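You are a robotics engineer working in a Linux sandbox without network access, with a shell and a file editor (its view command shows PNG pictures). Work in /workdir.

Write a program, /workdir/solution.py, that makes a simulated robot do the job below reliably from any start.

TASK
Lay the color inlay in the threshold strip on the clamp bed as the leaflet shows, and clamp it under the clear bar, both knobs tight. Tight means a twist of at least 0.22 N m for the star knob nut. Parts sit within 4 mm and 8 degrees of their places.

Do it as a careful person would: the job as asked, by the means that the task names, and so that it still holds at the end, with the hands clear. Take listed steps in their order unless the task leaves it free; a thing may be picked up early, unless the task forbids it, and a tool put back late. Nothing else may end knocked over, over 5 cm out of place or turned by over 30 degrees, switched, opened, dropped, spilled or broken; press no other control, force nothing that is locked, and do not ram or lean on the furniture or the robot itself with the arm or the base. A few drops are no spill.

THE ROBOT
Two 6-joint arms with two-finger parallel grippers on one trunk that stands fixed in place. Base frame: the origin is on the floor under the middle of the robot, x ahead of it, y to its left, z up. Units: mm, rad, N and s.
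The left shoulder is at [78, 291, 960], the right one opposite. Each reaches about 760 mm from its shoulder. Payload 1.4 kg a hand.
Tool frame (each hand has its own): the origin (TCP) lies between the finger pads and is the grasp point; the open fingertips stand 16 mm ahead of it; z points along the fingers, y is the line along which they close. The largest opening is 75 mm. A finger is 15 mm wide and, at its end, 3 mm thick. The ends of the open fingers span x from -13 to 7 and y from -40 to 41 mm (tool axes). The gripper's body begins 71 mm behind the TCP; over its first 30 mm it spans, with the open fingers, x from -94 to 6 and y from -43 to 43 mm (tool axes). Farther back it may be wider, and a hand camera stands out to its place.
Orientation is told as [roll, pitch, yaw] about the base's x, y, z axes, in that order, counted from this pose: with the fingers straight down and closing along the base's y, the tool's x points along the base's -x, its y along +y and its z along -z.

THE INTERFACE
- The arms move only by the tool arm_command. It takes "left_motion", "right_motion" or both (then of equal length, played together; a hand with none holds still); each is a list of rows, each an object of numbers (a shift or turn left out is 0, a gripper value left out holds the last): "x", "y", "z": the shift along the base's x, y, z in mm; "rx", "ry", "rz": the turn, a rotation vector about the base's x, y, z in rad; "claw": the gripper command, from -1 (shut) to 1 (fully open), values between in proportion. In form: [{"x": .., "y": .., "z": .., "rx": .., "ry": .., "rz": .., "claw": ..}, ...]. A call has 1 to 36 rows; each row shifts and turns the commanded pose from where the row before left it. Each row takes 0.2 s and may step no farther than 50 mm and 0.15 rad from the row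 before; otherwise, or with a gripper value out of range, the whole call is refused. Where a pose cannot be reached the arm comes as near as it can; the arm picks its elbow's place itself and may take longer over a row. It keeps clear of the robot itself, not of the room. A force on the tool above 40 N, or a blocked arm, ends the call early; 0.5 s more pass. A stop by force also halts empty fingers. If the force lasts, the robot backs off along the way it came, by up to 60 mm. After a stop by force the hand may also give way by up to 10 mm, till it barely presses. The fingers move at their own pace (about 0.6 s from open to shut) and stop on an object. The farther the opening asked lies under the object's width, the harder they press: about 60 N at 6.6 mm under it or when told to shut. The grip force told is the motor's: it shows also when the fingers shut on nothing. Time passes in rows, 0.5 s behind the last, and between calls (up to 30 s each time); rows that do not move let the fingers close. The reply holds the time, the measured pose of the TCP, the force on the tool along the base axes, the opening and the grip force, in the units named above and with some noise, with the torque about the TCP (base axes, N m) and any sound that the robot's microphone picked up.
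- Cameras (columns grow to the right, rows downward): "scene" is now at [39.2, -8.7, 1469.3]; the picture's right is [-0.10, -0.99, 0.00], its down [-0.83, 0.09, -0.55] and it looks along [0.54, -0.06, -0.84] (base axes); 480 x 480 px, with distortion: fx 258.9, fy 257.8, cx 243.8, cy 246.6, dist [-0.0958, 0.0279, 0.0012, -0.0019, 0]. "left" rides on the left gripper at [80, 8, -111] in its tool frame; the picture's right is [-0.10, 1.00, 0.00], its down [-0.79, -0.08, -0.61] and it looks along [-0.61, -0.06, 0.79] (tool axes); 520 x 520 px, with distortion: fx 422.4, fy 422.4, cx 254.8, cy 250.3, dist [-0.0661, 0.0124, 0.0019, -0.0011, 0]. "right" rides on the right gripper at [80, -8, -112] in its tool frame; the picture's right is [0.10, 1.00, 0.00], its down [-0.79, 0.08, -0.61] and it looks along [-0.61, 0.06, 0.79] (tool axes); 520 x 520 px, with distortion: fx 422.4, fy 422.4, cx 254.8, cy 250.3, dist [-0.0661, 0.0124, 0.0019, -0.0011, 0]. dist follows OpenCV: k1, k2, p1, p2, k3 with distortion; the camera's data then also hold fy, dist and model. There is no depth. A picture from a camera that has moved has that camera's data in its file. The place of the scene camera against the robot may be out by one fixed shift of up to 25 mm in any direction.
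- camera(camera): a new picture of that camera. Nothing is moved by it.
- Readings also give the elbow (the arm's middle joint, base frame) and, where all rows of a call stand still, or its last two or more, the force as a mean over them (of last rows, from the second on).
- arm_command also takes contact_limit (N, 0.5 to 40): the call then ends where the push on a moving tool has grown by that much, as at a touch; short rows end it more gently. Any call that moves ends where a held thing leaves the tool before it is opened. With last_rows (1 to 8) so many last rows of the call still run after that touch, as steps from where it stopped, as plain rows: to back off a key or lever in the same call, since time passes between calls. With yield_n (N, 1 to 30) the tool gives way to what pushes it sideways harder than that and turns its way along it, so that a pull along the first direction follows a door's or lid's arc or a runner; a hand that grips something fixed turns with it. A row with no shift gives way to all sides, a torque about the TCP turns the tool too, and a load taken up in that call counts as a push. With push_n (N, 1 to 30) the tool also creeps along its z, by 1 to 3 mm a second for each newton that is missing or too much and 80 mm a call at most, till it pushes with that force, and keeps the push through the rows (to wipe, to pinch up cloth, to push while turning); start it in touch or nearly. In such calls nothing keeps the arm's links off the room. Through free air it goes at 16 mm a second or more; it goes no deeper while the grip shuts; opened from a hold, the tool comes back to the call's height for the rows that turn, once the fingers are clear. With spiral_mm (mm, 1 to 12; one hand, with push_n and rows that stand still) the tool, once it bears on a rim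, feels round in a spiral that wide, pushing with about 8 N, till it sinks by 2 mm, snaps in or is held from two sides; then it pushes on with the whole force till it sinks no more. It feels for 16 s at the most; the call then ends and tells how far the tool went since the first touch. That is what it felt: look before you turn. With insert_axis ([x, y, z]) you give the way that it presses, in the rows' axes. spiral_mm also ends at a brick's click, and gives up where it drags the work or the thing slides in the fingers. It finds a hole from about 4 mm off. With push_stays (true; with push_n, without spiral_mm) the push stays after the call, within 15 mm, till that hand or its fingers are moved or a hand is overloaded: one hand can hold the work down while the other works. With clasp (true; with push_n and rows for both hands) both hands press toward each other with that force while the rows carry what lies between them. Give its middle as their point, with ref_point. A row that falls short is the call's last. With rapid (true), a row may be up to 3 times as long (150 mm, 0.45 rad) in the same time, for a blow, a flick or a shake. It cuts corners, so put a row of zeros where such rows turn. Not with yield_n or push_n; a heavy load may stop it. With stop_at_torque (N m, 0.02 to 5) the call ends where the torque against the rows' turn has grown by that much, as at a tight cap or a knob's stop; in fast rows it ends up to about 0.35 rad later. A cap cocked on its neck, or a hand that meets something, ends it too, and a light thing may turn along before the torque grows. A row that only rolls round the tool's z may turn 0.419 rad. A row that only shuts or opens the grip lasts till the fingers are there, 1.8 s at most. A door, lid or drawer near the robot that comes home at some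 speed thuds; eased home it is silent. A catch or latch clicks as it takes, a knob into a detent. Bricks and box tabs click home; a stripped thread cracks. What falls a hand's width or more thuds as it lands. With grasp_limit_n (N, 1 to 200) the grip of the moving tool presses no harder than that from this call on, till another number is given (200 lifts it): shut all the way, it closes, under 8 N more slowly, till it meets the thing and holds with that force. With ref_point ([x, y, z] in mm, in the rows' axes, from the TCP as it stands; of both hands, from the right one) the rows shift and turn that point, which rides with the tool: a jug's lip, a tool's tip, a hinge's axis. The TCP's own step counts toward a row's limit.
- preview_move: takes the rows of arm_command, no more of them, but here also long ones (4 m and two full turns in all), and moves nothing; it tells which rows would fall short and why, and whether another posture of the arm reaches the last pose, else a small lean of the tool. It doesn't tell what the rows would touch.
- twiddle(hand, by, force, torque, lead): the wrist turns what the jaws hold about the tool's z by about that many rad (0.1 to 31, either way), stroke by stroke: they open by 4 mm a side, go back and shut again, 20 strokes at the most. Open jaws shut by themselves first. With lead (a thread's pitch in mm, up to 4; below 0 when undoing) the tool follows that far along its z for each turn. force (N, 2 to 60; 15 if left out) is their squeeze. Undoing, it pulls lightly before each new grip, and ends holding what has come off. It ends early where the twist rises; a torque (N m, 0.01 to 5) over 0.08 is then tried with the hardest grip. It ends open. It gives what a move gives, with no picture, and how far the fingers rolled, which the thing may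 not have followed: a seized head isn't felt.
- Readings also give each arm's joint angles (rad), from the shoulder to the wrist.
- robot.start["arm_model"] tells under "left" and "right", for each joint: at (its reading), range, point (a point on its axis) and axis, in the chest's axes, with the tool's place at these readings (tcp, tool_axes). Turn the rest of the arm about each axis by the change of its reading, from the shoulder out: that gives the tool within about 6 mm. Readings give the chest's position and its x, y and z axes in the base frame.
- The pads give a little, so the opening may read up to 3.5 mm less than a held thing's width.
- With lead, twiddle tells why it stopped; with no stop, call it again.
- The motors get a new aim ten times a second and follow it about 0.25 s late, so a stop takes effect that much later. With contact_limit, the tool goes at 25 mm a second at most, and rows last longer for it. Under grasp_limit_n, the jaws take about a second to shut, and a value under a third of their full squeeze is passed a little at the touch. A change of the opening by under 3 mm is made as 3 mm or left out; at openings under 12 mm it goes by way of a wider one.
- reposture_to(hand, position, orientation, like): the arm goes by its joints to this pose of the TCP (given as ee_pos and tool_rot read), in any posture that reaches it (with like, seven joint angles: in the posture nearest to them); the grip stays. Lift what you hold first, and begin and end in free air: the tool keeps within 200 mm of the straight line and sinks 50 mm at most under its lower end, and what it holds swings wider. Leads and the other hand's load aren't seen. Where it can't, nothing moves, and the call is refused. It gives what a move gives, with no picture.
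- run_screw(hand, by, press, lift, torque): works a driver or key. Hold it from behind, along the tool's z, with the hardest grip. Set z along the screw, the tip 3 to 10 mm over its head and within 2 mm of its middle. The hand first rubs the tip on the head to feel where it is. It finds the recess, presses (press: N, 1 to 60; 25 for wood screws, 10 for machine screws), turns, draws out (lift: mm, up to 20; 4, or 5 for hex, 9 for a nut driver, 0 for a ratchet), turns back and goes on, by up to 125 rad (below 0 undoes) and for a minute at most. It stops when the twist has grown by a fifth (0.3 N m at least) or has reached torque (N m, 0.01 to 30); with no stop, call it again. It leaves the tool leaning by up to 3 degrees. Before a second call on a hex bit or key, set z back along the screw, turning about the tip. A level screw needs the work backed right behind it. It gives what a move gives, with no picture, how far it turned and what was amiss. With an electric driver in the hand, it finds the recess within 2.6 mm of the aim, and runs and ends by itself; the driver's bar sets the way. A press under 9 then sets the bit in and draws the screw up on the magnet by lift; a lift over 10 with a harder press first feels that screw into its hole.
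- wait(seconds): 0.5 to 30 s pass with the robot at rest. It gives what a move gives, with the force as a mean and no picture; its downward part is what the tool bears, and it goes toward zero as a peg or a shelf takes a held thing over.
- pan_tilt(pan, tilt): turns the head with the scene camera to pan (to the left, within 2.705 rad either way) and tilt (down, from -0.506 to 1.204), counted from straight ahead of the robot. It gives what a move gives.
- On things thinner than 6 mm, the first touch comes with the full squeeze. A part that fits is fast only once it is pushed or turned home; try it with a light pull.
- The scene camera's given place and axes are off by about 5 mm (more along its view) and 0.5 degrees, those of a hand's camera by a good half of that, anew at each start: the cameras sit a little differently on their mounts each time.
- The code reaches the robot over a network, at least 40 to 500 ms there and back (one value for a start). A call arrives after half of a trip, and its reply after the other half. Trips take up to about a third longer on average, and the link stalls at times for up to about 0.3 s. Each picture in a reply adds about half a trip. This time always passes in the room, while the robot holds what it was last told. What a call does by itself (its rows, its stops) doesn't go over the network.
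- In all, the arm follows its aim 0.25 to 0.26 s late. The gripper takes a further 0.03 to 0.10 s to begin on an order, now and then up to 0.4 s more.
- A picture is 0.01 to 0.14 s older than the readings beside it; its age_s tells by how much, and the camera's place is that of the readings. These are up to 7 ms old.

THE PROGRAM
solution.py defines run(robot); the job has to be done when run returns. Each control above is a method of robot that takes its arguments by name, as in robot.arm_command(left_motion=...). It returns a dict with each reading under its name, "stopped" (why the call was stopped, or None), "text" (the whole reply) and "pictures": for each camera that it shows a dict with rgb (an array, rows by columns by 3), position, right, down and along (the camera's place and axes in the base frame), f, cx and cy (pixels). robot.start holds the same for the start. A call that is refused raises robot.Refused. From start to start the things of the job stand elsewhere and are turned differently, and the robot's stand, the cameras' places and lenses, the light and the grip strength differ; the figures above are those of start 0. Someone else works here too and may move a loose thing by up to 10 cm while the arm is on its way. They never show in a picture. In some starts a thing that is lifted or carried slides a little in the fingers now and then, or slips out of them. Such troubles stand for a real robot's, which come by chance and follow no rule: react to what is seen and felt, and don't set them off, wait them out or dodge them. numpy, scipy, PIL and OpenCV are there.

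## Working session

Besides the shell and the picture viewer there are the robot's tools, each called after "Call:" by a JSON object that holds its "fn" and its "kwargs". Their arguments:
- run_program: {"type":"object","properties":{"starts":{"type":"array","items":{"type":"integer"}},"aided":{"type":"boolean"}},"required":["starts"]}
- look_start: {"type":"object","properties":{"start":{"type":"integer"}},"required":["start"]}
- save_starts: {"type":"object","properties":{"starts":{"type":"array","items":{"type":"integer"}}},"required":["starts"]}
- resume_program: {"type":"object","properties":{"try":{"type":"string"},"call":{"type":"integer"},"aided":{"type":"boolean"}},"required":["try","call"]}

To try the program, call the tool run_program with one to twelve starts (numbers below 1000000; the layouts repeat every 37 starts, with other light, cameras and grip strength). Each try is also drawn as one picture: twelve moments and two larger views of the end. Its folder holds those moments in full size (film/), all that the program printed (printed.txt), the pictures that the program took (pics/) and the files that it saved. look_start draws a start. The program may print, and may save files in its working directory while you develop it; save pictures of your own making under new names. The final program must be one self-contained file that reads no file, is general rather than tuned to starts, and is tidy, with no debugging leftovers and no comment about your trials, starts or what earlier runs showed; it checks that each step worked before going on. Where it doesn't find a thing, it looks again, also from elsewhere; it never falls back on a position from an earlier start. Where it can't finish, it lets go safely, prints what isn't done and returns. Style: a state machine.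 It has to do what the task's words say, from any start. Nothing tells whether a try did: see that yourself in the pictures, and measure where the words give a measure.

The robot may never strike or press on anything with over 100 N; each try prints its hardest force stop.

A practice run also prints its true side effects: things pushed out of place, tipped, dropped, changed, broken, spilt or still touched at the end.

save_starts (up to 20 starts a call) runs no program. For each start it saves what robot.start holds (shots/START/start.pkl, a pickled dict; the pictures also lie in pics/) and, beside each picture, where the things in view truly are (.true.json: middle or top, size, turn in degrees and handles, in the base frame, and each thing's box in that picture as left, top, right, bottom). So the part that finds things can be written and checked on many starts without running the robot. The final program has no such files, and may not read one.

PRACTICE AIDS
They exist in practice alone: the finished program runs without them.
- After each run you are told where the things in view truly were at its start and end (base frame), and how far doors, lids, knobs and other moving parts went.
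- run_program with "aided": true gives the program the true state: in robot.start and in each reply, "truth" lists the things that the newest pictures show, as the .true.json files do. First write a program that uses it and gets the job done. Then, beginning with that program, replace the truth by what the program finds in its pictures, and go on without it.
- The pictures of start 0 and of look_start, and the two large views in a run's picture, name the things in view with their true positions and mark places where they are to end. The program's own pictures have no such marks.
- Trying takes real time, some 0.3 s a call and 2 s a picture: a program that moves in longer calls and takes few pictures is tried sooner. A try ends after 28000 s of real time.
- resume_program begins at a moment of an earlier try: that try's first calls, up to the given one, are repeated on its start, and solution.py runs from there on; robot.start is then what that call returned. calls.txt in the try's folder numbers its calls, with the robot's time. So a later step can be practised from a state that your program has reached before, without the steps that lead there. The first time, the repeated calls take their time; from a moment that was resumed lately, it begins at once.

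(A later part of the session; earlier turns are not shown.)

```bash
cd /workdir; cat src/70_plan.py src/85_screw.py src/90_job.py
```

```text
# ----------------------------------------------------------------- planning grips

LEANS = degrees(-48, 48, 6)
FINGER_PROFILE = np.array([(x, 0, z) for z in np.arange(FINGER_LENGTH, -20, -1.0)
                           for x in np.arange(6, np.interp(z, (-36, 12.4, 17), (-51, -7.5, -6.5)) - 0.1, -0.5)])
STROKE, HOVER = math.radians(120), 20.0
STAGE = [np.array((x, y, 0.0)) for x in (-122, -145, -98) for y in range(-180, 181, 45)]

Grips = collections.namedtuple("Grips", "T opening cost flush")
Plan = collections.namedtuple("Plan", "cost arm T opening flush")


def finger_end(lean):
    """The middle of what a leaning finger covers with its last 7 mm, at the height of its lowest point."""
    points = FINGER_PROFILE @ attitude(0, lean).T
    lowest = points[:, 2].min()
    covered = points[points[:, 2] < lowest + 7, 0]
    return (covered.min() + covered.max()) / 2, 0, lowest


FINGER_ENDS = np.array([finger_end(lean) for lean in LEANS])


def posture_cost(arm, poses):
    """Least for postures with the elbow bent, the wrist off its stops and a good view; infinite out of reach."""
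    q, reachable = arm.model.joints(poses)
    near_stop = np.maximum(0.25 - np.minimum(q - JOINT_LOW, JOINT_HIGH - q), 0).sum(axis=-1)
    cost = 3 * np.maximum(1.05 - q[..., 2], 0) + 15 * np.maximum(0.85 - q[..., 2], 0) + 2 * np.maximum(q[..., 2] - 2.4, 0) + 3 * near_stop
    grazing = np.maximum(0.7 + poses[..., 2, :3] @ unit(15 * UP - arm.mount[:3, 3]), 0)
    return np.where(reachable, cost + 4 * grazing + 2 * (1 + poses[..., 2, 2]), np.inf)


def grips(thing):
    """Hand poses that close on the thing where it lies, flush with its sides or somewhat askew."""
    kind, found = thing.kind, []
    cloud = apply(thing.T, kind.rim)
    for jaw in kind.jaws:
        x, y, z = thing.T[:3, :3] @ jaw.axis
        flip, lean, skew, slant, shift, depth = grid((1, -1), range(len(LEANS)), np.radians(jaw.skews),
                                                     np.radians((0, 10, -10, 20, -20)), jaw.shifts, (-1.5, 0.2, 3))
        roll = flip * np.arcsin(np.clip(z, -1, 1)) + slant
        bite = jaw.half_height + depth - 17 * abs(np.sin(slant))
        keep = (abs(roll) < 0.85) & (bite > 3) & ((skew == 0) & (slant == 0) | (shift == 0) | (kind.radius > 50))
        flip, lean, skew, slant, shift, depth, roll, bite = (a[keep] for a in (flip, lean, skew, slant, shift, depth, roll, bite))
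        level = pose(apply(thing.T, jaw.centre + np.outer(shift, (1, 0, 0))), rot_z(np.arctan2(-flip * x, flip * y) + skew) @ rot_x(roll))
        T = level @ pose(-FINGER_ENDS[lean] - np.outer(depth, UP), attitude(0, LEANS[lean]))
        local = apply(inverse(level), cloud[::2])
        width = 2 * np.where(abs(local[..., 0]) < 18, abs(local[..., 1]), 0).max(axis=1)
        cost = 3 * abs(skew) + 4 * abs(slant) + 0.3 * abs(np.minimum(bite, 9.5) - 6.25) + abs(shift) / 50 + (not jaw.fit_to_lay)
        found.append((T, np.minimum(width + 12, FULL_OPENING), cost, (abs(skew) < 0.15) & (slant == 0) & jaw.fit_to_lay))
    return Grips(*(np.concatenate(column) for column in zip(*found)))


def hand_room(arm, poses, openings, obstacles):
    """The least distance of the hand from the obstacles, for each pose and its opening."""
    room, openings = np.zeros(len(poses)), np.broadcast_to(np.ceil(np.divide(openings, 3)) * 3, len(poses))
    for opening in np.unique(openings):
        room[openings == opening] = clearance(poses[openings == opening], hand_points(arm, opening), obstacles)
    return room


def room_cost(room, least=0.8):
    return np.where(room > least, 0.5 * np.maximum(2.5 - room, 0), np.inf)


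def worst_within(cost, steps):
    """For costs round a circle, along the first axis: the greatest on the way clockwise from each."""
    return np.max([np.roll(cost, k, axis=0) for k in range(steps + 1)], axis=0)


def cheapest(cost, count):
    order = np.argsort(cost)[:count]
    return order[np.isfinite(cost[order])]


class Planner:
    """Chooses hands and grips that bring a thing to its goal, by way of the board's front if need be."""

    def __init__(self, bench, thing, goal):
        self.bench, self.thing, self.kind, self.goal = bench, thing, thing.kind, goal
        self.goals = goal @ pose(R=rot_z(np.arange(0, math.tau - 0.1, math.radians(15) if self.kind is KNOB else self.kind.period)))
        self.failed, self.onward = [], None

    def laying(self, arm, in_hand):
        """For each pose of the thing in the hand: the cost of laying it down at the goal, and which goal that is."""
        poses = self.goals[:, None] @ inverse(in_hand)
        cost = posture_cost(arm, poses)
        if self.kind is KNOB:
            cost = np.maximum(worst_within(cost, round(STROKE / math.radians(15))), posture_cost(arm, shifted(poses, HOVER * UP)))
        width = 2 * abs(apply(in_hand[0], self.kind.rim)[:, 1]).max() if self.kind is KNOB else 2 * self.kind.corners[:, 1].max()
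        neighbours = [thing for thing in self.bench.things if thing.laid and thing.kind in PIECES and self.kind in PIECES]
        can = np.isfinite(cost)
        if can.any():
            obstacles = self.bench.obstacles([self.thing, *neighbours])
            cost[can] += room_cost(hand_room(arm, poses[can], min(width, 40 if self.kind is KNOB else 99) + 6, obstacles), -0.3)
        if neighbours and can.any():
            bodies = [(thing.kind.solids[0], thing.T) for thing in neighbours]
            cost[can] += 0.8 * np.clip(0.5 - clearance(poses[can], finger_points(PIECE_WIDTH - 4), bodies), 0, 2.5)
            cost[can] += room_cost(hand_room(arm, poses[can], PIECE_WIDTH + 6, bodies))
        return cost.min(axis=0), self.goals[cost.argmin(axis=0)]

    def stage_places(self):
        """Free places at the board's front, and the cost of going on from each at each heading."""
        yaws = degrees(0, 345, 15)
        poses = pose(np.array(STAGE)[:, None], rot_z(yaws))
        room = clearance(poses, self.kind.surface + 2 * UP, self.bench.bodies([self.thing]) + [(BED, np.eye(4))])
        cost = np.where(room > 14, np.maximum(45 - room, 0) / 15, np.inf)
        cost[off_board(apply(poses, self.kind.corners)).max(axis=-1) > -3] = np.inf
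        if self.onward is None:
            upright = Thing(self.kind)
            upright.T = np.eye(4)
            options, self.onward = grips(upright), np.full(cost.shape, 8.0)
            use = options.flush & (options.T[:, 2, 2] < -0.8) & (options.cost < 1.2)
            for arm in self.bench.arms:
                laying = self.laying(arm, inverse(options.T[use]))[0] + options.cost[use]
                for k in cheapest(laying, 24):
                    self.onward = np.minimum(self.onward, laying[k] + posture_cost(arm, poses @ options.T[use][k]))
        return cost + self.onward

    def staging(self, arm, in_hand):
        """For each pose of the thing in the hand: the cost of putting it down at the front, and the hand's pose for that."""
        places = self.stage_places()
        attitudes = attitude(*grid(degrees(-180, 165, 15), degrees(-42, 42, 14), degrees(-45, 45, 15)))
        best_cost, best_pose = np.full(len(in_hand), np.inf), np.zeros_like(in_hand)
        R = attitudes[:, None] @ in_hand[:, :3, :3]
        tip = np.arccos(np.clip(R[..., 2, 2], -1, 1))
        righting = rot_exp(unit(np.cross(R[..., 2], UP)) * np.where(tip < 0.2, tip, 0)[..., None])
        R, hand = righting @ R, righting @ attitudes[:, None]
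        tip = np.where(tip < 0.2, 0, tip)
        turn = np.rint(np.degrees(np.arctan2(R[..., 1, 0] - R[..., 0, 1], R[..., 0, 0] + R[..., 1, 1])) / 15).astype(int) % 24
        under = (R[..., 2, :] @ self.kind.corners.T).min(axis=-1)
        grip = (R @ (inverse(in_hand)[:, :3, 3:] - self.kind.middle[:, None] * (1, ))) [..., 0]
        fall = np.maximum(1.5 - (grip[..., 2] + R[..., 2, :] @ self.kind.middle - under + (hand[..., 2, :] @ finger_points(40).T).min(axis=-1)), 0)
        grip[..., 2] += R[..., 2, :] @ self.kind.middle - under + fall
        own = 4 * tip + 6 * logistic(10 * (tip - 0.85)) + 0.3 * fall
        for place in cheapest(places.min(axis=1), 6):
            reach = posture_cost(arm, pose(STAGE[place] + 15 * UP, attitudes))
            cost = own + reach[:, None] + places[place][turn]
            for _ in range(3):
                k, n = cost.argmin(axis=0), np.arange(len(in_hand))
                poses = pose(STAGE[place] + grip[k, n], hand[k, n])
                total = cost[k, n] - np.where(np.isfinite(cost[k, n]), reach[k], 0) + posture_cost(arm, poses)
                total += room_cost(hand_room(arm, poses, 45, self.bench.obstacles([self.thing])), 0.2)
                better = total < best_cost
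                best_cost[better], best_pose[better] = total[better], poses[better]
                cost[k, n] = np.inf
        return best_cost, best_pose

    def pick(self, hovering=None):
        """The best grip on the thing where it lies, or None; a hand that hovers over it is preferred."""
        options, plans, candidates = grips(self.thing), [], []
        obstacles = self.bench.obstacles([self.thing])
        for arm in self.bench.arms:
            cost = options.cost + posture_cost(arm, options.T)
            if hovering:
                cost += np.minimum(np.linalg.norm(offset(options.T, arm.tool)[:, 3:], axis=1), 1) if arm is hovering else 1
            for failed in self.failed:
                cost += 2.0 * (np.linalg.norm(offset(options.T, failed) * (0.03, 0.03, 0.03, 1, 1, 1), axis=1) < 0.4)
            some = cheapest(cost, 700)
            if len(some):
                cost[some] += room_cost(hand_room(arm, options.T[some], options.opening[some], obstacles))
                some = some[cheapest(cost[some], 700)]
                candidates.append((arm, some, cost))
                direct = some[options.flush[some]][:250]
                if len(direct):
                    total = cost[direct] + self.laying(arm, inverse(options.T[direct]) @ self.thing.T)[0]
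                    plans.append((total.min(), arm, direct[total.argmin()], True))
        if min([plan[0] for plan in plans], default=np.inf) > 4:
            for arm, some, cost in candidates:
                some = some[:: 1 + len(some) // 90]
                if len(some):
                    total = 2.5 + cost[some] + self.staging(arm, inverse(options.T[some]) @ self.thing.T)[0]
                    plans.append((total.min(), arm, some[total.argmin()], False))
        cost, arm, k, direct = min(plans, key=lambda plan: plan[0], default=(np.inf, None, None, False))
        return Plan(cost, arm, options.T[k], options.opening[k], direct) if np.isfinite(cost) else None


class Screw:
    """A knob on its stud, turned stroke by stroke by the hand that reaches round it best."""

    OPENING, LIGHT_GRIP, HARD_GRIP = 52.0, 12, 45
    SNUG, FIRM = 0.2, 0.45
    RESERVE = math.radians(25)

    def __init__(self, bench, knob):
        self.bench, self.knob = bench, knob
        yaws, ways = degrees(0, 350, 10), []
        for arm in bench.arms:
            poses = np.swapaxes([self.hand(yaws, lean) for lean in range(len(LEANS))], 0, 1)
            cost = np.maximum(posture_cost(arm, poses), posture_cost(arm, shifted(poses, HOVER * UP)))
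            cost += room_cost(clearance(poses, hand_points(arm, self.OPENING), bench.obstacles([knob])), 3)
            cost = worst_within(cost, round((STROKE + self.RESERVE) / yaws[1] + 0.3))
            yaw, lean = np.unravel_index(cost.argmin(), cost.shape)
            ways.append((cost.min(), arm, lean, yaws[yaw]))
        cost, self.arm, self.lean, self.first = min(ways, key=lambda way: way[0])
        log("screw", self.arm.name, cost, np.degrees(LEANS[self.lean]), np.degrees(self.first))  #dbg
        if not np.isfinite(cost):
            raise Setback("no hand reaches round the knob")
        self.last, self.yaw = self.first - STROKE - self.RESERVE - 0.05, self.first

    def hand(self, yaw, lean=None):
        lean = self.lean if lean is None else lean
        return pose(self.knob.T[:3, 3] + HUB_HEIGHT * UP, rot_z(yaw)) @ pose(-FINGER_ENDS[lean], attitude(0, LEANS[lean]))

    def first_flat(self):
        """The first yaw of the hand's range at which the pads lie on the star's flats."""
        return self.first - (self.first - heading(self.knob.T)) % KNOB.period

    def approach(self):
        bench, arm, self.yaw = self.bench, self.arm, self.first_flat()
        bench.use(arm)
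        bench.travel(arm, shifted(self.hand(self.yaw), HOVER * UP), self.OPENING)
        bench.look(arm)
        arm.settle(shifted(self.hand(self.yaw), 14 * UP), 1.5)
        arm.move(self.hand(self.yaw))

    def leave(self):
        self.arm.relax()
        self.arm.set_opening(self.OPENING)
        self.arm.move(shifted(self.hand(self.yaw), HOVER * UP))

    def grip(self, force):
        """Takes hold of the knob, further back if the hand has little of its range left."""
        if self.yaw < self.last + self.RESERVE + 0.1:
            self.arm.play([], 1, self.OPENING)
            self.arm.follow(self.hand(np.linspace(self.yaw, self.first_flat(), 22)))
            self.yaw = self.first_flat()
        self.arm.set_opening(0, force)
        if not 31 < self.arm.opening < 40:
            raise Setback("the knob is not between the fingers")

    def twist(self, angle):
        """Turns the gripped knob clockwise. Returns the torque with which it then resists."""
        yaws = np.linspace(self.yaw, self.yaw - angle, 2 + int(abs(angle) / 0.1))
        self.arm.follow(self.hand(yaws), -0.5 * UP, 2)
        self.knob.T, self.yaw = screwed(self.knob.T, angle), yaws[-1]
        log("  twist", self.knob.T[2, 3], np.degrees(self.yaw), show(offset(self.arm.tool, self.hand(self.yaw)))[5], self.arm.moment * 100, self.arm.opening)  #dbg
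        return self.arm.moment[2]

    def run_down(self, angle, step, torque):
        """Turns the knob by the angle, step by step. Returns whether it met the torque on the way."""
        self.grip(self.LIGHT_GRIP)
        while angle > 0.01:
            if self.yaw < self.last + self.RESERVE + 0.1:
                self.grip(self.LIGHT_GRIP)
            turn = min(angle, step, self.yaw - self.last - self.RESERVE)
            angle -= turn
            if self.twist(turn) > torque:
                return True
        return False


# ----------------------------------------------------------------- the state machine

State = enum.Enum("State", "SURVEY CHOOSE FIND TAKE SHIFT LAY CHECK RECOVER RETIRE DONE")
Step = collections.namedtuple("Step", "kind place")
STEPS = [Step(STRIP, 0), *(Step(piece, place) for piece in PIECES for place in (0, 1)), Step(BAR, 0), Step(KNOB, 0), Step(KNOB, 1)]
MOST_SETBACKS, MOST_GRIPS = 6, 10


class Job:
    """Goes through the leaflet's steps; each state does its part and names the state to follow."""

    def __init__(self, robot):
        self.robot = robot
        self.bench = Bench(robot)
        self.worker = Worker(self.bench)
        self.done = {}
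        self.step = self.thing = self.planner = self.arm = self.trouble = None
        self.setbacks, self.grips = collections.Counter(), collections.Counter()

    def run(self, state=State.SURVEY):
        while state is not State.DONE:
            snapshot(self, state)  #dbg
            log("STATE", state.name, self.step and (self.step.kind.name, self.step.place), CALLS())  #dbg
            try:
                state = getattr(self, state.name.lower())()
            except (Setback, self.robot.Refused) as trouble:
                self.trouble = trouble
                log("SETBACK", trouble)  #dbg
                state = {State.RECOVER: State.RETIRE, State.RETIRE: State.DONE}.get(state, State.RECOVER)
        left = [step.kind.name for step in STEPS if step not in self.done]
        print(f"Not done: {', '.join(left)} ({self.trouble})." if left else "The inlay is laid and clamped.")

    def survey(self):
        self.bench.survey()
        return State.CHOOSE

    def choose(self):
        """Takes up the first step that is not done, with the loose thing nearest to its place."""
        self.step = next((step for step in STEPS if step not in self.done), None)
        if self.step is None:
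            return State.RETIRE
        goal = self.worker.place_of(*self.step)

        def remoteness(thing):
            place = thing.last_place if thing.T is None else thing.middle
            return 400 if place is None else abs(place[1] - 3 * goal[1, 3])

        self.thing = min((thing for thing in self.bench.all_of(self.step.kind) if not thing.laid), key=remoteness)
        self.planner = Planner(self.bench, self.thing, goal)
        return State.FIND

    def find(self):
        self.bench.search([self.thing], self.thing.last_place)
        if self.thing.T is None:
            raise Setback(f"a {self.thing.kind.name} cannot be found")
        return State.TAKE

    def take(self):
        self.grips[self.step] += 1
        self.arm = self.worker.take(self.planner)
        cost = self.planner.laying(self.arm, self.arm.in_hand[None])[0][0]
        return State.LAY if cost < (6 if self.grips[self.step] < 3 else np.inf) else State.SHIFT

    def shift(self):
        """The grip will not do for laying the thing: it is put down where a better one can be had."""
        if self.grips[self.step] > MOST_GRIPS:
            raise Setback(f"no grip will do for laying the {self.thing.kind.name}")
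        self.worker.put_aside(self.arm, self.planner)
        return State.FIND

    def lay(self):
        goal = self.planner.laying(self.arm, self.arm.in_hand[None])[1][0]
        if self.step.kind is STRIP:
            self.worker.lay_slab(self.arm, goal, 8)
        elif self.step.kind is BAR:
            self.worker.lay_slab(self.arm, goal, STUD_TOP - goal[2, 3])
        else:
            self.worker.lay_piece(self.arm, goal)
        return State.CHECK

    def check(self):
        view = self.bench.look(self.arm)
        if self.step.kind is STRIP:
            in_place = self.worker.fit_inlay(view).share > 0.7
        elif self.step.kind is BAR:
            in_place = True
        else:
            in_place = self.worker.piece_is_seated(view, self.thing, self.planner.goal)
        if not in_place:
            raise Setback(f"the {self.thing.kind.name} does not lie in its place")
        self.thing.laid, self.done[self.step] = True, self.thing
        return State.CHOOSE

    def recover(self):
        """Empties the hands and has another go at the step, unless it has failed too often."""
        self.setbacks[self.step] += 1
        for arm in self.bench.arms:
            if arm.held:
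                self.worker.put_aside(arm, self.planner)
        if self.setbacks[self.step] > MOST_SETBACKS:
            return State.RETIRE
        return State.FIND if self.step else State.SURVEY

    def retire(self):
        for arm in self.bench.arms:
            self.bench.park(arm)
        return State.DONE


def run(robot):
    Job(robot).run()
```

```bash
cd /workdir; cat src/80_work.py; cat dev/debug.py
```

```text
# ----------------------------------------------------------------- handling

STRIP_PLACE = shifted(ACROSS, BED_TOP * UP)
BAR_PLACE = shifted(STRIP_PLACE, (GROOVE_FLOOR + PIECE_HEIGHT) * UP)


def raised(T, height):
    """A hand's pose backed off square to its closing axis."""
    return shifted(T, height * unit(UP - T[:3, 1] * T[2, 1]))


def screwed(T, angle):
    """A knob's pose after turning it down its thread by an angle, or by each of several."""
    return T @ pose(np.multiply.outer(angle, -UP * PITCH / math.tau), rot_z(-angle))


def in_axes(R, doubt):
    return np.kron(np.eye(2), R) @ doubt @ np.kron(np.eye(2), R.T)


class Worker:
    """The single acts of the job: taking a thing, putting it down, laying it in its place."""

    def __init__(self, bench):
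        self.bench = bench
        self.strip = bench.all_of(STRIP)[0]

    def place_of(self, kind, place):
        if kind is KNOB:
            return pose((0, STUD_PLACE * (1 - 2 * place), STUD_TOP))
        return self.strip.T @ kind.seats[place] if kind in PIECES else STRIP_PLACE if kind is STRIP else BAR_PLACE

    def remeasure(self, thing, view):
        """Fits a resting thing anew in a picture; it is forgotten if it is not there."""
        if thing.perched:
            starts = [shifted(thing.T, (x, y, 0)) for x in (0, -4, 4) for y in (0, -4, 4)]
            fit = best_fit([view], thing.kind, starts, spread(3, 3, 1, 0.06, 0.06, 0.08), self.bench.covers([thing]), 8)
            T = fit.T if fit.share > 0.6 else None
        elif thing.kind.radius < 50:
            return self.bench.notice(view, thing)
        else:
            self.bench.notice(view)
            T = refit_slab([view], thing.kind, thing.T, self.bench.covers([thing]), 14, 0.6)
        thing.forget()
        thing.T = T

    def take(self, planner):
        """Looks closely at the thing, grips and lifts it. Returns the arm that holds it."""
        bench, thing, looked = self.bench, planner.thing, None
        for _ in range(4):
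            plan = planner.pick(looked)
            if plan is None:
                raise Setback(f"no grip on the {thing.kind.name} is in reach")
            arm = plan.arm
            log("plan", thing.kind.name, arm.name, plan.cost, plan.flush, describe(plan.T), plan.T[:3, 3], plan.opening)  #dbg
            if looked is arm and np.all(np.less(distance(raised(plan.T, 45), arm.tool), (30, 0.35))):
                break
            bench.use(arm)
            bench.travel(arm, raised(plan.T, 45), FULL_OPENING)
            self.remeasure(thing, bench.look(arm))
            if thing.T is None:
                raise Setback(f"the {thing.kind.name} is not where it was")
            looked = arm
        planner.failed.append(plan.T)
        arm.move(raised(plan.T, 17), 10, plan.opening)
        arm.settle(raised(plan.T, 11), 1.5)
        if np.linalg.norm(arm.press(plan.T, step=4)[:3]) > 1.3:
            arm.press(plan.T)
        arm.relax()
        log("  at grip", show(offset(arm.tool, plan.T)))  #dbg
        arm.set_opening(0, thing.kind.force)
        log("  closed", arm.opening, show(offset(arm.tool, plan.T)))  #dbg
        if not plan.opening - 28 < arm.opening < plan.opening - 3 or arm.opening < 6:
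            self.release(arm, plan.opening)
            raise Setback(f"the grip on the {thing.kind.name} missed")
        arm.held, arm.in_hand = thing, inverse(arm.tool) @ thing.T
        if thing.kind.radius > 50:
            arm.lag.load_changed()
        arm.move(shifted(arm.tool, 30 * UP))
        self.fit_held(arm, [bench.look(arm)], fresh=True)
        planner.failed.pop()
        return arm

    def fit_held(self, arm, views, fresh=False, slides=(0,)):
        """Measures how the held thing sits in the hand, trying it slid along its length by each of the slides."""
        thing, kind = arm.held, arm.held.kind
        starts = [arm.in_hand @ pose((slide, 0, 0)) for slide in slides]
        if fresh:
            jaw = max(kind.jaws, key=lambda jaw: abs(arm.in_hand[1, :3] @ jaw.axis))
            axis = arm.in_hand[:3, :3] @ jaw.axis
            grip = apply(inverse(arm.in_hand), 12 * UP) * (1, 0, 1) if kind.radius > 50 else jaw.centre
            R = rot_exp(np.cross(axis, (0, np.sign(axis[1]), 0))) @ arm.in_hand[:3, :3]
            starts.append(pose(apply(arm.in_hand, grip) * (1, 0, 1) - R @ grip, R))
        turn = 2.5 / kind.radius if kind.radius < 50 else 0.02
        doubt = in_axes(arm.tool[:3, :3], spread(2.5, 1.5, 2, turn / 3, turn / 2, turn / 2))
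        fit = best_fit(views, kind, arm.tool @ np.array(starts), doubt, self.bench.covers([thing]), 10)
        log("  held", fit.share, fit.count, "moved", show(offset(inverse(arm.tool) @ fit.T, arm.in_hand)), "opening", arm.opening)  #dbg
        if arm.opening < 6 or fit.share < 0.45:
            raise Setback(f"the {kind.name} does not sit in the hand as it should")
        thing.T, arm.in_hand = fit.T, inverse(arm.tool) @ fit.T

    def release(self, arm, opening=None, rise=40):
        """Opens the fingers a little and draws the hand up."""
        self.bench.carry(arm)
        if arm.held and arm.held.kind.radius > 50:
            arm.lag.unload()
        arm.relax()
        arm.set_opening(arm.opening + 11 if opening is None else opening)
        arm.held = None
        arm.move(raised(arm.tool, rise), 8)
        arm.play([], 3, FULL_OPENING)

    def put_aside(self, arm, planner):
        """Puts the held thing down at the board's front, as upright as the hand can turn it."""
        bench, thing = self.bench, arm.held
        cost, poses = planner.staging(arm, arm.in_hand[None])
        if not np.isfinite(cost[0]):
            raise Setback(f"there is no place to put the {thing.kind.name} down")
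        log("stage", cost[0], describe(poses[0]), poses[0][:3, 3], np.degrees(tilt(poses[0] @ arm.in_hand)))  #dbg
        bench.travel(arm, shifted(poses[0], 25 * UP))
        bench.look(arm)
        arm.move(shifted(poses[0], 10 * UP))
        arm.press(shifted(poses[0], -UP), -0.5 * UP)
        self.release(arm)
        self.remeasure(thing, bench.look(arm))

    def hand_at(self, arm, T, height=0.0):
        return shifted(T, height * UP) @ inverse(arm.in_hand)

    def post_observer(self, arm, point):
        """Brings the other hand to where its camera sees a point near the busy one. Returns the hands that look."""
        bench, other = self.bench, self.bench.other(arm)
        T = bench.vantage(other, point, 220, None, 0.6, arm)
        if T is None:
            return [arm]
        bench.travel(other, T, FULL_OPENING)
        return [arm, other]

    def lay_slab(self, arm, goal, clear):
        """Brings the strip or the bar over its pins or studs, lines it up under both cameras and lowers it."""
        bench, thing = self.bench, arm.held
        bench.travel(arm, self.hand_at(arm, goal, STUD_TOP + 12 - goal[2, 3]))
        ends = np.outer((1, -1), (thing.kind.size[0] / 2 - 18, 0, 0))
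        lookers = self.post_observer(arm, np.array([0, arm.side * ends[0, 0], goal[2, 3] + clear + 15]))
        self.fit_held(arm, [bench.look(looker) for looker in lookers], slides=sorted(range(-72, 73, 8), key=abs))

        def height():
            bench.carry(arm)
            log("  ends", apply(inverse(goal) @ thing.T, ends).ravel())  #dbg
            return apply(thing.T, ends)[:, 2].max() - goal[2, 3]

        def sinks(level, force):
            arm.press(self.hand_at(arm, aim, level), -force * UP)
            return height() < level + 4

        for aside in [(0, 0), (0, 0), (0, 2.5), (0, -2.5), (2, 0), (-2, 0)]:
            aim = shifted(goal, (*aside, 0))
            arm.move(self.hand_at(arm, aim, clear + 6))
            self.fit_held(arm, [bench.look(looker) for looker in lookers])
            log("  over", show(offset(thing.T, goal)))  #dbg
            arm.settle(self.hand_at(arm, aim, clear + 3), 0.6)
            if sinks(clear - 7, 1.0) and sinks(0, 3.0):
                self.fit_held(arm, [bench.look(looker) for looker in lookers])
                if height() < 3:
                    self.release(arm)
                    thing.T = STRIP_PLACE if thing is self.strip else goal
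                    return
            bench.look(lookers[-1])  #dbg
        raise Setback(f"the {thing.kind.name} does not go down in its place")

    def start_knob(self, arm, goal):
        """Sets a knob on its stud and gives it one stroke, till a light pull shows that the thread has it."""
        bench, knob = self.bench, arm.held
        bench.travel(arm, self.hand_at(arm, goal, HOVER))
        for aside in [(0, 0), (0, 0), (2.5, 0), (-2.5, 0), (0, 2.5), (0, -2.5)]:
            aim = shifted(goal, (*aside, 0))
            arm.move(self.hand_at(arm, aim, 9))
            self.fit_held(arm, [bench.look(arm)])
            arm.settle(self.hand_at(arm, aim, 3))
            if arm.press(self.hand_at(arm, aim, -1), -2 * UP)[2] > 5:
                raise Setback("something is in the way of the knob")
            arm.follow(self.hand_at(arm, screwed(aim, np.linspace(0, STROKE, 25)), -1), -2 * UP)
            T = arm.tool
            if arm.press(T, 3 * UP)[2] < 4:
                arm.press(T)
                self.release(arm, rise=HOVER)
                knob.T = screwed(goal, STROKE)
                return
            arm.follow(self.hand_at(arm, aim @ pose(R=rot_z(np.linspace(-STROKE, 0, 20))), 9))
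        raise Setback("the knob does not take its thread")

    def inlaid(self):
        return [thing for thing in self.bench.things if thing.laid and thing.kind in PIECES]

    def fit_inlay(self, view):
        """Fits the strip and the pieces in it as one body, so that they agree with this picture."""
        bench, strip = self.bench, self.strip
        parts = [strip] + self.inlaid()
        outlines = [(inverse(strip.T) @ part.T, thing_outline(part.kind, part.T, bench.covers([part]))) for part in parts]

        def outline(view, eye, reach):
            for M, own in outlines:
                for points, tangents, out, likeness in own(view, apply(inverse(M), eye), reach):
                    yield apply(M, points), tangents @ M[:3, :3].T, out @ M[:3, :3].T, likeness

        fit = fit_edges([view], strip.T, outline, spread(0.7, 1.0, 0.3, 0.002, 0.002, 0.005), narrowing(8), STRIP_PLACE)
        log("  inlay", fit.share, fit.count, show(offset(fit.T, STRIP_PLACE)))  #dbg
        if fit.share > 0.5:
            for part, (M, _) in zip(parts, outlines):
                part.T = fit.T @ M
        return fit

    def lay_piece(self, arm, goal):
        """Sets a piece into the groove by feel.

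        It comes down tipped, a little aside and inward of its seat, so that its near edge is sure to
        enter. That edge is drawn against its wall, the piece is levelled and slid out to its neighbour.
        """
        bench, kind = self.bench, arm.held.kind
        seat = inverse(self.strip.T) @ goal
        inward = -np.sign(seat[0, 3]) * np.eye(3)[0]
        slides = np.arange(-2, 12, 0.25)
        ends = [(solid, self.strip.T) for solid in STRIP.solids[3:]] + [(p.kind.solids[0], p.T) for p in self.inlaid()]
        room = clearance(self.strip.T @ shifted(seat, np.outer(slides, inward)), kind.rim, ends)
        gap, home, snug = slides[np.minimum(room, 4).argmax()], slides[(room > 0).argmax()], room.max() < 4
        near_side = -np.sign(goal[0, 1])
        outward, to_wall = -self.strip.T[:3, :3] @ inward, near_side * goal[:3, 1]

        def hand(height, slide=gap, aside=2.5, tip=math.radians(4.5)):
            across = -near_side * aside
            T = shifted(seat, slide * inward) @ pose((kind.slant * across, across, height), rot_x(-near_side * tip))
            return self.hand_at(arm, self.strip.T @ T)

        log("  gap", gap, home, room.max())  #dbg
        bench.travel(arm, hand(40))
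        for _ in range(3):
            arm.move(hand(18))
            view = bench.look(arm)
            self.fit_inlay(view)
            self.fit_held(arm, [view])
            arm.settle(hand(16), 0.8 if snug else 1.5)
            if not snug:
                arm.settle(hand(7), 1.0)
            if arm.press(hand(1), -1.0 * UP)[2] > 5:
                continue
            arm.press(hand(1.2, aside=-0.5), 1.6 * to_wall - 0.7 * UP)
            arm.press(hand(0, aside=-0.5, tip=0), 0.8 * to_wall - 1.8 * UP)
            if not snug:
                arm.press(hand(0, home, 0, 0), 1.6 * outward - 0.7 * UP)
            return self.release(arm)
        raise Setback(f"the {kind.name} does not go into the groove")

    def piece_is_seated(self, view, thing, goal):
        """Whether a piece that was let go looks more like lying in the groove than riding on a rim."""
        seat = inverse(self.strip.T) @ goal
        self.fit_inlay(view)
        inward = -np.sign(seat[0, 3]) * np.eye(3)[0]
        covers, fits = self.bench.covers([thing]), []
        for asides, doubt in (((0,), spread(0.5, 2, 0.15, 0.003, 0.003, 0.02)),
                              ((-8, -5, -2, 2, 5, 8), spread(1.5, 2, 0.15, 0.003, 0.003, 0.04))):
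            starts = [self.strip.T @ shifted(seat, slide * inward) @ pose((0, aside, 1.5 * bool(aside)), rot_x(0.1 * np.sign(aside)))
                      for slide in (0, 2.5, 5) for aside in asides]
            fits.append(best_fit([view], thing.kind, starts, doubt, covers, 6))
        seated, riding = fits
        slide = float((apply(inverse(self.strip.T), seated.T[:3, 3]) - seat[:3, 3]) @ inward)
        astray = abs(apply(inverse(self.strip.T), riding.T[:3, 3])[1]) > 2 and riding.share > seated.share + 0.1
        log("  lies", seated.share, seated.count, "riding", riding.share, riding.count, astray, "slide", slide)  #dbg
        if seated.share < 0.7 or astray:
            thing.T = riding.T if riding.share > 0.6 else thing.T
            return False
        thing.T = self.strip.T @ shifted(seat, slide * inward)
        for other in self.inlaid():
            at = inverse(self.strip.T) @ other.T
            own = min(other.kind.seats, key=lambda place: abs(place[0, 3] - at[0, 3]))
            if own[0, 3] * seat[0, 3] > 0 and (at[:3, 3] - own[:3, 3]) @ inward > slide:
                other.T = self.strip.T @ shifted(own, slide * inward)
        return True


import pickle, time as _time
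VIEWS = []
_LOG = []
np.set_printoptions(precision=1, suppress=True, linewidth=200)
def log(*a):
    if not _LOG: _LOG.append(open("dbg.txt", "w"))
    print(*[round(float(x), 2) if isinstance(x, (float, np.floating)) else x for x in a], file=_LOG[0], flush=True)
def show(x):
    return np.r_[x[:3], np.degrees(x[3:])]
def record(view, name, arm=None):
    d = dict(name=name, rgb=view.image.astype(np.uint8), T=view.T.copy(), told=view.told, focal=view.focal, centre=view.centre, dist=view.dist, free=np.packbits(view.free))
    if arm is not None:
        d.update(tool=arm.tool, mount=arm.mount, opening=arm.opening, q=arm.q, base=arm.model.base, pinned=view.pinned)
    view.index = len(VIEWS)
    VIEWS.append(None)
    with open("views.pkl", "ab") as f: pickle.dump(d, f)
TAG=['']
def trace(arm, r):
    if not hasattr(arm,'aim'): return
    n=arm.name
    d=dict(name=n, tag=TAG[0], call=_N[0], aim=arm.aim, q=arm.q, j=np.delete(r[n+'_joint angles'],2), sag=arm.lag.sag, drag=arm.lag.drag, friction=arm.lag.friction, F=np.array(r[n+'_wrist_force']), M=arm.moment, opening=arm.opening, tool=arm.tool, text=r['text'] if TAG[0] else '')
    with open("trace.pkl","ab") as f: pickle.dump(d,f)
def describe(T):
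    y=T[:3,1]; yaw=np.arctan2(-y[0],y[1]); roll=np.arcsin(y[2]); z=(rot_z(yaw)@rot_x(roll)).T@T[:3,2]
    return 'y%d l%d r%d'%tuple(np.rint(np.degrees([yaw,np.arctan2(-z[0],-z[2]),roll])))

_N=[0,0.0]
def CALLS(): return "call %d t=%d" % tuple(_N)
class Counted:
    def __init__(self, robot): self._r=robot; self.start=robot.start; self.Refused=robot.Refused
    def __getattr__(self, name):
        def f(**k):
            r=getattr(self._r,name)(**k); _N[0]+=1; _N[1]=r.get("t",_N[1])
            if r.get("sound") or "sound" in r["text"].lower() and "none" not in r["text"].lower().split("sound")[1][:12]: log("   SOUND", r["text"].lower().split("sound")[1][:90].replace("\n"," | "))
            if r.get("stopped"): log("   STOPPED", r["stopped"])
            return r
        return f
def run(robot):
    Job(Counted(robot)).run()

def snapshot(job, state):
    if state.name not in ("CHOOSE","LAY","TAKE"): return
    b=job.bench; ix=lambda t: None if t is None else b.things.index(t)
    d=dict(state=state.name, red=b.bed_redness, wood=b.wood, things=[{k:v for k,v in t.__dict__.items() if k!="kind"} for t in b.things],
           done=[(STEPS.index(s),ix(t)) for s,t in job.done.items()], step=job.step and STEPS.index(job.step), thing=ix(job.thing), arm=job.arm and job.arm.name,
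           arms=[dict(model=a.model.__dict__, lag=a.lag.__dict__, held=ix(a.held), own={k:v for k,v in a.__dict__.items() if k not in("robot","model","lag","held")}) for a in b.arms])
    with open("snaps.pkl","ab") as f: pickle.dump((_N[0],d),f)
def restore(robot, blob):
    import base64, zlib
    n,d=pickle.loads(zlib.decompress(base64.b64decode(blob))); _N[0]=n
    robot=Counted(robot); st=dict(robot.start); st["pictures"]={k:robot._r.camera(camera=k)["pictures"][k] for k in ("left","right")}; robot.start=st; _N[0]+=2
    job=Job(robot); b=job.bench; b.bed_redness,b.wood=d["red"],d["wood"]
    for t,x in zip(b.things,d["things"]): t.__dict__.update(x)
    for a,x in zip(b.arms,d["arms"]):
        a.model.__dict__.update(x["model"]); a.lag.__dict__.update(x["lag"]); a.__dict__.update(x["own"]); a.held=None if x["held"] is None else b.things[x["held"]]
        if a.name==d["arm"]: job.arm=a
    job.done={STEPS[s]:b.things[t] for s,t in d["done"]}
    if d["step"] is not None:
        job.step=STEPS[d["step"]]; job.thing=b.things[d["thing"]]; job.planner=Planner(b,job.thing,job.worker.place_of(*job.step))
    return job, State[d["state"]]
```

```bash
cd /workdir; cat runs/026_start5/dbg.txt | cut -c1-170 | grep -v "move " | head -170
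```

```text
screw left 0.01 -6.0 40.0
screw right 3.86 -42.0 100.0
look 0 right (0.98, 373) at [   2.1 -157.5  106.7] moved [ 0.8 -0.4 -0.1 -0.   0.1 -0.2]
visit right 25
  twist 54.21 75.0 0.44 [-6. -8.  3.] 34.4
  twist 54.15 60.0 0.36 [-12.   2.   6.] 34.4
  twist 54.1 45.0 0.67 [ 7. -4.  2.] 34.4
  twist 54.05 30.0 0.75 [10. -6.  5.] 34.4
  twist 54.0 15.0 0.84 [-25.   9.   5.] 34.4
  twist 53.95 0.0 0.89 [-11.  -1.   5.] 34.4
  twist 53.89 -15.0 0.74 [ 6. -8.  3.] 34.4
  twist 53.87 -22.86 0.78 [ 13. -10.   8.] 34.4
  twist 53.81 82.14 0.07 [-5.  4.  0.] 34.4
  twist 53.76 67.14 0.68 [-2. -5.  3.] 34.4
  twist 53.71 52.14 0.42 [-13.  -7.   1.] 34.4
  twist 53.66 37.14 0.68 [-14. -17.   6.] 34.4
  twist 53.61 22.14 0.82 [-30.   2.   7.] 34.4
  twist 53.55 7.14 0.66 [-24.   6.   4.] 34.4
  twist 53.5 -7.86 0.66 [  2. -11.   5.] 34.4
  twist 53.45 -22.86 0.24 [  2. -13.   2.] 34.4
  twist 53.4 82.14 -0.14 [-7.  3.  3.] 34.4
  twist 53.35 67.14 0.28 [-4.  6. -2.] 34.4
  twist 53.29 52.14 0.4 [-1.  5.  5.] 34.4
  twist 53.24 37.14 0.68 [ 15. -10.   3.] 34.4
  twist 53.19 22.14 0.68 [ 22. -17.   9.] 34.4
  twist 53.14 7.14 0.74 [-15.  19.   3.] 34.4
  twist 53.09 -7.86 0.49 [  8. -20.  11.] 34.4
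  twist 53.03 -22.86 0.39 [10. -4. 13.] 34.4
  twist 52.98 82.14 0.55 [ 8. 12. 16.] 34.4
  twist 52.93 67.14 1.66 [12. 15. 21.] 34.4
end [(799.0, -90.0, 0), (817.0, 62.0, 0), (816.0, -110.0, 0)]
look 1 left (0.98, 116) at [ -2.9 153.9 106.1] moved [ 0.1 -0.  -0.2  0.   0.  -0. ]
visit left 25
  twist 54.21 -15.0 1.17 [ 23. -24.   9.] 34.4
  twist 54.15 -30.0 1.52 [ 16. -26.  14.] 34.4
  twist 54.1 -45.0 1.82 [ 20. -43.  20.] 34.4
  twist 54.05 -60.0 2.39 [ 2. 53. 32.] 34.4
  twist 54.0 -75.0 3.38 [  0. -56.  37.] 34.7
  twist 53.97 -82.86 3.29 [10.  0. 49.] 34.7
end [(799.0, -90.0, 0), (817.0, -17.0, 0), (816.0, -110.0, 0)]
look 2 right (0.93, 287) at [  -1.4 -161.6  101.2] moved [ 0.9 -0.7 -0.9 -0.   0.1 -0.1]
visit right 25
  twist 52.88 52.14 3.2 [-5. -9. 56.] 36.6
end [(799.0, -90.0, 0), (817.0, -17.0, 0), (816.0, -111.0, 0)]
look 3 left (1.0, 87) at [ -2.1 151.7 105.8] moved [ 0.1  0.   0.3 -0.  -0.   0.1]
visit left 200
  twist 53.92 22.14 4.57 [16.  5. 57.] 35.3
  twist 53.87 7.14 5.84 [25.  0. 77.] 35.3
  twist 53.81 -7.86 6.72 [ 29. -11.  92.] 35.3
  twist 53.76 -22.86 7.45 [ 60. -32. 121.] 35.3
  twist 53.71 -37.86 8.76 [ 42. -48. 124.] 35.3
  twist 53.66 -52.86 9.75 [ 51. -65. 136.] 35.3
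  twist 53.61 -67.86 10.13 [ 44. -44. 150.] 35.3
  twist 53.55 -82.86 11.08 [ 40. -60. 169.] 35.3
  twist 53.5 22.14 9.92 [ 40.  13. 147.] 37.5
  twist 53.45 7.14 10.05 [ 28.  44. 137.] 38.1
  twist 53.4 -7.86 2.45 [18.  0. 25.] 34.7
  twist 53.35 -22.86 9.8 [ 17.  13. 134.] 34.7
  twist 53.29 -37.86 9.39 [ 21.  -2. 135.] 36.6
  twist 53.24 -52.86 12.8 [ 17.  16. 173.] 37.2
  twist 53.19 -67.86 10.3 [ 36. -29. 150.] 37.8
  twist 53.14 -82.86 4.31 [  6. -23.  71.] 34.1
  twist 53.09 22.14 6.15 [11. -9. 91.] 34.1
  twist 53.03 7.14 9.95 [ 30.  35. 136.] 36.0
  twist 52.98 -7.86 13.54 [ 24.  49. 187.] 37.5
  twist 52.93 -22.86 8.74 [ 14.  13. 123.] 37.8
  twist 52.88 -37.86 5.85 [ 7. -6. 82.] 34.4
  twist 52.82 -52.86 10.48 [ 34.   0. 155.] 34.4
  twist 52.77 -67.86 1.1 [ 6. -6. 16.] 31.0
  twist 52.72 -82.86 3.19 [ 4. -1. 64.] 27.6
  twist 52.67 22.14 3.17 [-3. -3. 38.] 35.0
  twist 52.62 7.14 10.0 [ -5.  -4. 147.] 34.4
  twist 52.56 -7.86 11.02 [  3.  27. 154.] 37.2
  twist 52.51 -22.86 11.05 [ 22.  33. 162.] 38.1
  twist 52.46 -37.86 5.07 [  3. -16.  71.] 35.0
  twist 52.41 -52.86 10.87 [ 31.  11. 164.] 34.1
  twist 52.36 -67.86 9.52 [ 11. -14. 153.] 35.3
  twist 52.3 -82.86 3.12 [ 0.  6. 44.] 28.8
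  twist 52.25 22.14 2.7 [-3. -2. 34.] 34.7
  twist 52.2 7.14 9.74 [  0.   2. 137.] 34.4
  twist 52.15 -7.86 10.93 [ 13.  17. 159.] 37.2
  twist 52.1 -22.86 10.25 [ 32.  22. 146.] 38.1
  twist 52.04 -37.86 4.37 [21. 11. 73.] 35.3
  twist 51.99 -52.86 10.26 [  8.  18. 147.] 34.4
  twist 51.94 -67.86 10.74 [ 26. -10. 157.] 37.2
  twist 51.89 -82.86 7.56 [ 19. -21. 103.] 37.8
  twist 51.85 25.14 4.74 [ -9. -28.  68.] 35.6
end [(799.0, -91.0, 0), (817.0, -159.0, 0), (816.0, -111.0, 0)]
```

```bash
cd /workdir
cat dev/fake.py; cat dev/barreach.py; cat dev/clreach.py; cat dev/lib.py; nproc
```

```text
exec(open('/workdir/dev/lib.py').read())
QUIET[0]=True
_v=loadviews('/workdir/runs/009_start0'); MOUNTS={x.name:x.d['mount'] for x in _v[1:]}
KN={'star':KNOB,'grooved':STRIP,'clear':BAR,**{p.colour:p for p in PIECES}}
def fake_bench(s):
    class R: start=pickle.load(open(f'/workdir/shots/{s}/start.pkl','rb'))
    b=Bench(R)
    for a in b.arms: a.mount=MOUNTS[a.name]; a.model=Calibration(a.side,inverse(pose([*BEDS[s],752])))
    for t in truth(s):
        n=t['name'].split()[0]
        if n not in KN: continue
        k=KN[n]; th=[x for x in b.all_of(k) if x.T is None][0]
        yaw=np.radians(t['yaw']+(180 if n in('brown','green','black') else 0))
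        if t['tilt']<60: T,_=lyings(k,t['p']*[1,1,0],[0],[yaw],degrees(3,46,1))
        else: T,_=lyings(k,t['p']*[1,1,0],range(1,len(k.rests)),yaw+degrees(-30,30,3),[])
        sc=np.array([abs(np.degrees(tilt(x))-t['tilt'])+abs(apply(x,k.middle)[2]-t['p'][2]) for x in T])
        th.T=T[sc.argmin()]
    return b
def desc(T):
    y=T[:3,1]; yaw=np.arctan2(-y[0],y[1]); roll=np.arcsin(y[2]); z=(rot_z(yaw)@rot_x(roll)).T@T[:3,2]
    return 'y%d l%d r%d'%tuple(np.rint(np.degrees([yaw,np.arctan2(-z[0],-z[2]),roll])))
def snap_bench(run,call):
    s=int(run.split('start')[1]); b=fake_bench(s%37)
    with open(f'/workdir/runs/{run}/snaps.pkl','rb') as f:
        while True:
            n,d=pickle.load(f)
            if n==call: break
    b.bed_redness,b.wood=d["red"],d["wood"]
    for t,x in zip(b.things,d["things"]): t.__dict__.update(x)
    for a,x in zip(b.arms,d["arms"]):
        a.model.__dict__.update(x["model"]); a.lag.__dict__.update(x["lag"]); a.__dict__.update(x["own"]); a.held=None if x["held"] is None else b.things[x["held"]]
    return b
exec(open('/workdir/dev/lib.py').read())
QUIET[0]=True
class A: pass
v=loadviews('runs/009_start0'); M={x.name:x.d['mount'] for x in v[1:]}
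PROFILE=np.array([(x,z) for z in np.arange(17,-20,-1.) for x in np.arange(6,np.interp(z,(-36,12.4,17),(-51,-7.5,-6.5))-.1,-1.)])
def tips(lean):
    P=np.c_[PROFILE[:,0],0*PROFILE[:,0],PROFILE[:,1]]@attitude(0,lean).T
    low=P[:,2].min(); return np.array([P[P[:,2]<low+7,0].mean(),0,low])
INL=[(Solid(box(56,264,18,31),1e3),np.eye(4)),(Solid(box(30,240,18,41),1e3),np.eye(4))]
def rest(x,y,yaw):
    T,_=lyings(BAR,np.array([x,y,0.]),[0],[np.radians(yaw)],degrees(3,30,1)); return T[unrest(BAR,T).argmin()]
cases=[(s,*[t for t in truth(s) if 'bar' in t['name']][0]['p'][:2],[t for t in truth(s) if 'bar' in t['name']][0]['yaw']) for s in range(20) if s!=13]
cases+=[(7,75,0,90),(7,100,0,90),(7,160,0,90),(2,160,0,90)]
for s,x,y,yw in cases:
    T=rest(x,y,yw); out=[]
    for skew in (0,10,20,30,40):
        best=None
        for name,side in(('left',-1),('right',1)):
            a=A(); a.mount=M[name]; m=Calibration(side,inverse(pose([*BEDS[s],752])))
            c=T[:3,1]
            flip,lean,dr,dy,sh,dep=grid([1,-1],degrees(-54,54,6),degrees(-12,12,6),np.radians([skew,-skew]),np.arange(-150,151,25.),[1.,3.])
            R0=rot_z(np.arctan2(-c[0]*flip,c[1]*flip)+dy)@rot_x(np.arcsin(c[2]*flip)+dr)
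            tp=np.array([tips(l) for l in degrees(-54,54,6)])[np.rint(np.degrees(lean)/6+9).astype(int)]
            P=apply(T,np.c_[sh,0*sh,0*sh+6])-(R0@(tp+np.outer(dep,UP))[...,None])[...,0]
            G=pose(P,R0@rot_y(lean)@FINGERS_DOWN)
            ok=m.joints(G)[1]&(6+dep-17*abs(np.sin(dr))>3)
            if not ok.any(): continue
            op=min(75,34/np.cos(np.radians(skew))+26*np.tan(np.radians(skew))+6)
            idx=np.nonzero(ok)[0]; idx=idx[np.argsort(abs(sh[idx]),kind='stable')]
            for ch in np.array_split(idx,len(idx)//150+1):
                cl=clearance(G[ch],hand_points(a,op),FIXED+INL)
                if (cl>0.5).any():
                    k=ch[np.argmax(cl>0.5)]; r=(abs(sh[k]),name[0],round(np.degrees(lean[k])),round(np.degrees(dr[k])))
                    if best is None or r<best: best=r
                    break
        out.append('-' if best is None else '%d%s l%d r%d'%best)
        if best and best[0]==0: break
    print(s,BEDS[s],int(x),int(y),yw,round(np.degrees(tilt(T))),' | '.join(out))
exec(open('/workdir/dev/barreach.py').read().split("for s,x,y,yw in cases")[0])
FP=finger_points(0.); FP=FP[FP[:,2]>-8]
FACES={'cam':(1,0,0),'pad+':unit((0,1,.17)),'pad-':unit((0,-1,.17)),'far':unit((-1,0,.25))}
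for s,x,y,yw in cases:
    T=rest(x,y,yw); out=[]
    if T[1,0]<0: T=T@HALF_TURN
    for name,side in(('left',-1),('right',1)):
        a=A(); a.mount=M[name]; m=Calibration(side,inverse(pose([*BEDS[s],752])))
        inward=T[:3,0]*side; end=apply(T,[-side*168,0,0]); res={}
        for fn,n in FACES.items():
            n=np.array(n,float); e2=unit(np.array([0,0,1.])-n*n[2]); F=np.stack([n,np.cross(e2,n),e2],1)
            d=-T[:3,2]; W=np.stack([inward,np.cross(d,inward),d],1)
            th,mis,mis2=grid(degrees(-65,65,2.5),degrees(-20,20,10),degrees(-10,10,10))
            R=rot_z(mis)@W@rot_y(mis2)@rot_x(th)@F.T
            L=FP@np.swapaxes(T[:3,:3].T@R,1,2); low=L[...,2].min(1); w=L[...,2]<low[:,None]+9
            ins=np.where(w,L[...,0]*side,-99).max(1); mid=(L[...,1]*w).sum(1)/w.sum(1)
            P=apply(T,np.c_[-side*(168+ins+3),-mid,2-low]); G=pose(P,R)
            q,ok=m.joints(G); sp=backward(side,m.base[None].__matmul__(np.eye(4))[0].dot(np.eye(4))*0+inverse(m.base)@G)[1]
            idx=np.nonzero(ok)[0]
            if len(idx): idx=idx[clearance(G[idx],hand_points(a,0.),FIXED+INL)>0.5]
            if len(idx):
                k=idx[np.argmin(np.degrees(abs(mis[idx])+abs(mis2[idx]))-np.minimum(sp[idx],30)/10)]
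                res[fn]='%s m%d th%d sp%d'%(fn,round(np.degrees(abs(mis[k])+abs(mis2[k]))),np.degrees(th[k]),sp[k])
        out.append(', '.join(res.values()) or '-')
    print(s,BEDS[s],int(x),int(y),yw,' || '.join(out))
import glob,pickle,json,sys,time
for _f in sorted(glob.glob('/workdir/src/*.py')): exec(compile(open(_f).read(),_f,'exec'))
np.set_printoptions(precision=1,suppress=True,linewidth=170)
VIEWS=[]; QUIET=[False]
def log(*a):
    if not QUIET[0]: print(*[round(float(x), 2) if isinstance(x, (float, np.floating)) else x for x in a])
def show(x): return np.r_[x[:3], np.degrees(x[3:])]
def record(*a): pass
def trace(*a): pass
def snapshot(*a): pass
def loadtrace(folder):
    out=[]
    with open(folder+'/trace.pkl','rb') as f:
        while True:
            try: out.append(pickle.load(f))
            except EOFError: return out
def loadpic(path):
    p=json.load(open(path+'.json')); p['rgb']=cv2.imread(path+'.png')[:,:,::-1].copy(); return p
def loadviews(folder):
    out=[]
    with open(folder+'/views.pkl','rb') as f:
        while True:
            try: d=pickle.load(f)
            except EOFError: return out
            t=d['told']; v=View(dict(rgb=d['rgb'],f=d['focal'][0],fy=d['focal'][1],cx=d['centre'][0],cy=d['centre'][1],dist=d['dist'],position=t[:3,3],right=t[:3,0],down=t[:3,1],along=t[:3,2]),d['T'])
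            v.free=np.unpackbits(d['free']).reshape(v.free.shape); v.d=d; v.name=d['name']; v.index=len(out); out.append(v)
def canvas(view,s=1): return cv2.resize(view.image[:,:,::-1].clip(0,255).astype(np.uint8),None,fx=s,fy=s,interpolation=cv2.INTER_CUBIC)
def dots(im,px,s=1,col=(0,255,0),r=0):
    for u,v in px:
        if abs(u)<2000 and abs(v)<2000: cv2.circle(im,(int(round((u+.5)*s-.5)),int(round((v+.5)*s-.5))),r,col,-1)
def draw(im,v,solid,T,s=1,col=(0,255,0),creases=False):
    dots(im,v.project(apply(T,edge_points(solid,apply(inverse(T),v.T[:3,3]),creases)[0])),s,col)
def tile(ims,n,path='/tmp/m.png'):
    ims=list(ims)
    while len(ims)%n: ims.append(np.zeros_like(ims[0]))
    cv2.imwrite(path,np.vstack([np.hstack(ims[i:i+n]) for i in range(0,len(ims),n)]))
BEDS={0:(567,-70),1:(517,-20),2:(517,30),3:(517,-20),4:(417,-70),5:(517,80),6:(567,30),7:(567,-20),8:(467,-20),9:(567,-20),10:(567,-20),11:(517,80),12:(567,-70),13:(467,-120),14:(467,-20),15:(517,30),16:(567,-70),17:(517,30),18:(467,80),19:(517,-70)}
def truth(s):
    t=json.load(open(f'/workdir/shots/{s%37}/pics/000_scene.true.json'))['things']
    for x in t: x['p']=np.array(x['centre'])-[*BEDS[s%37],752]
    return t
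2
```

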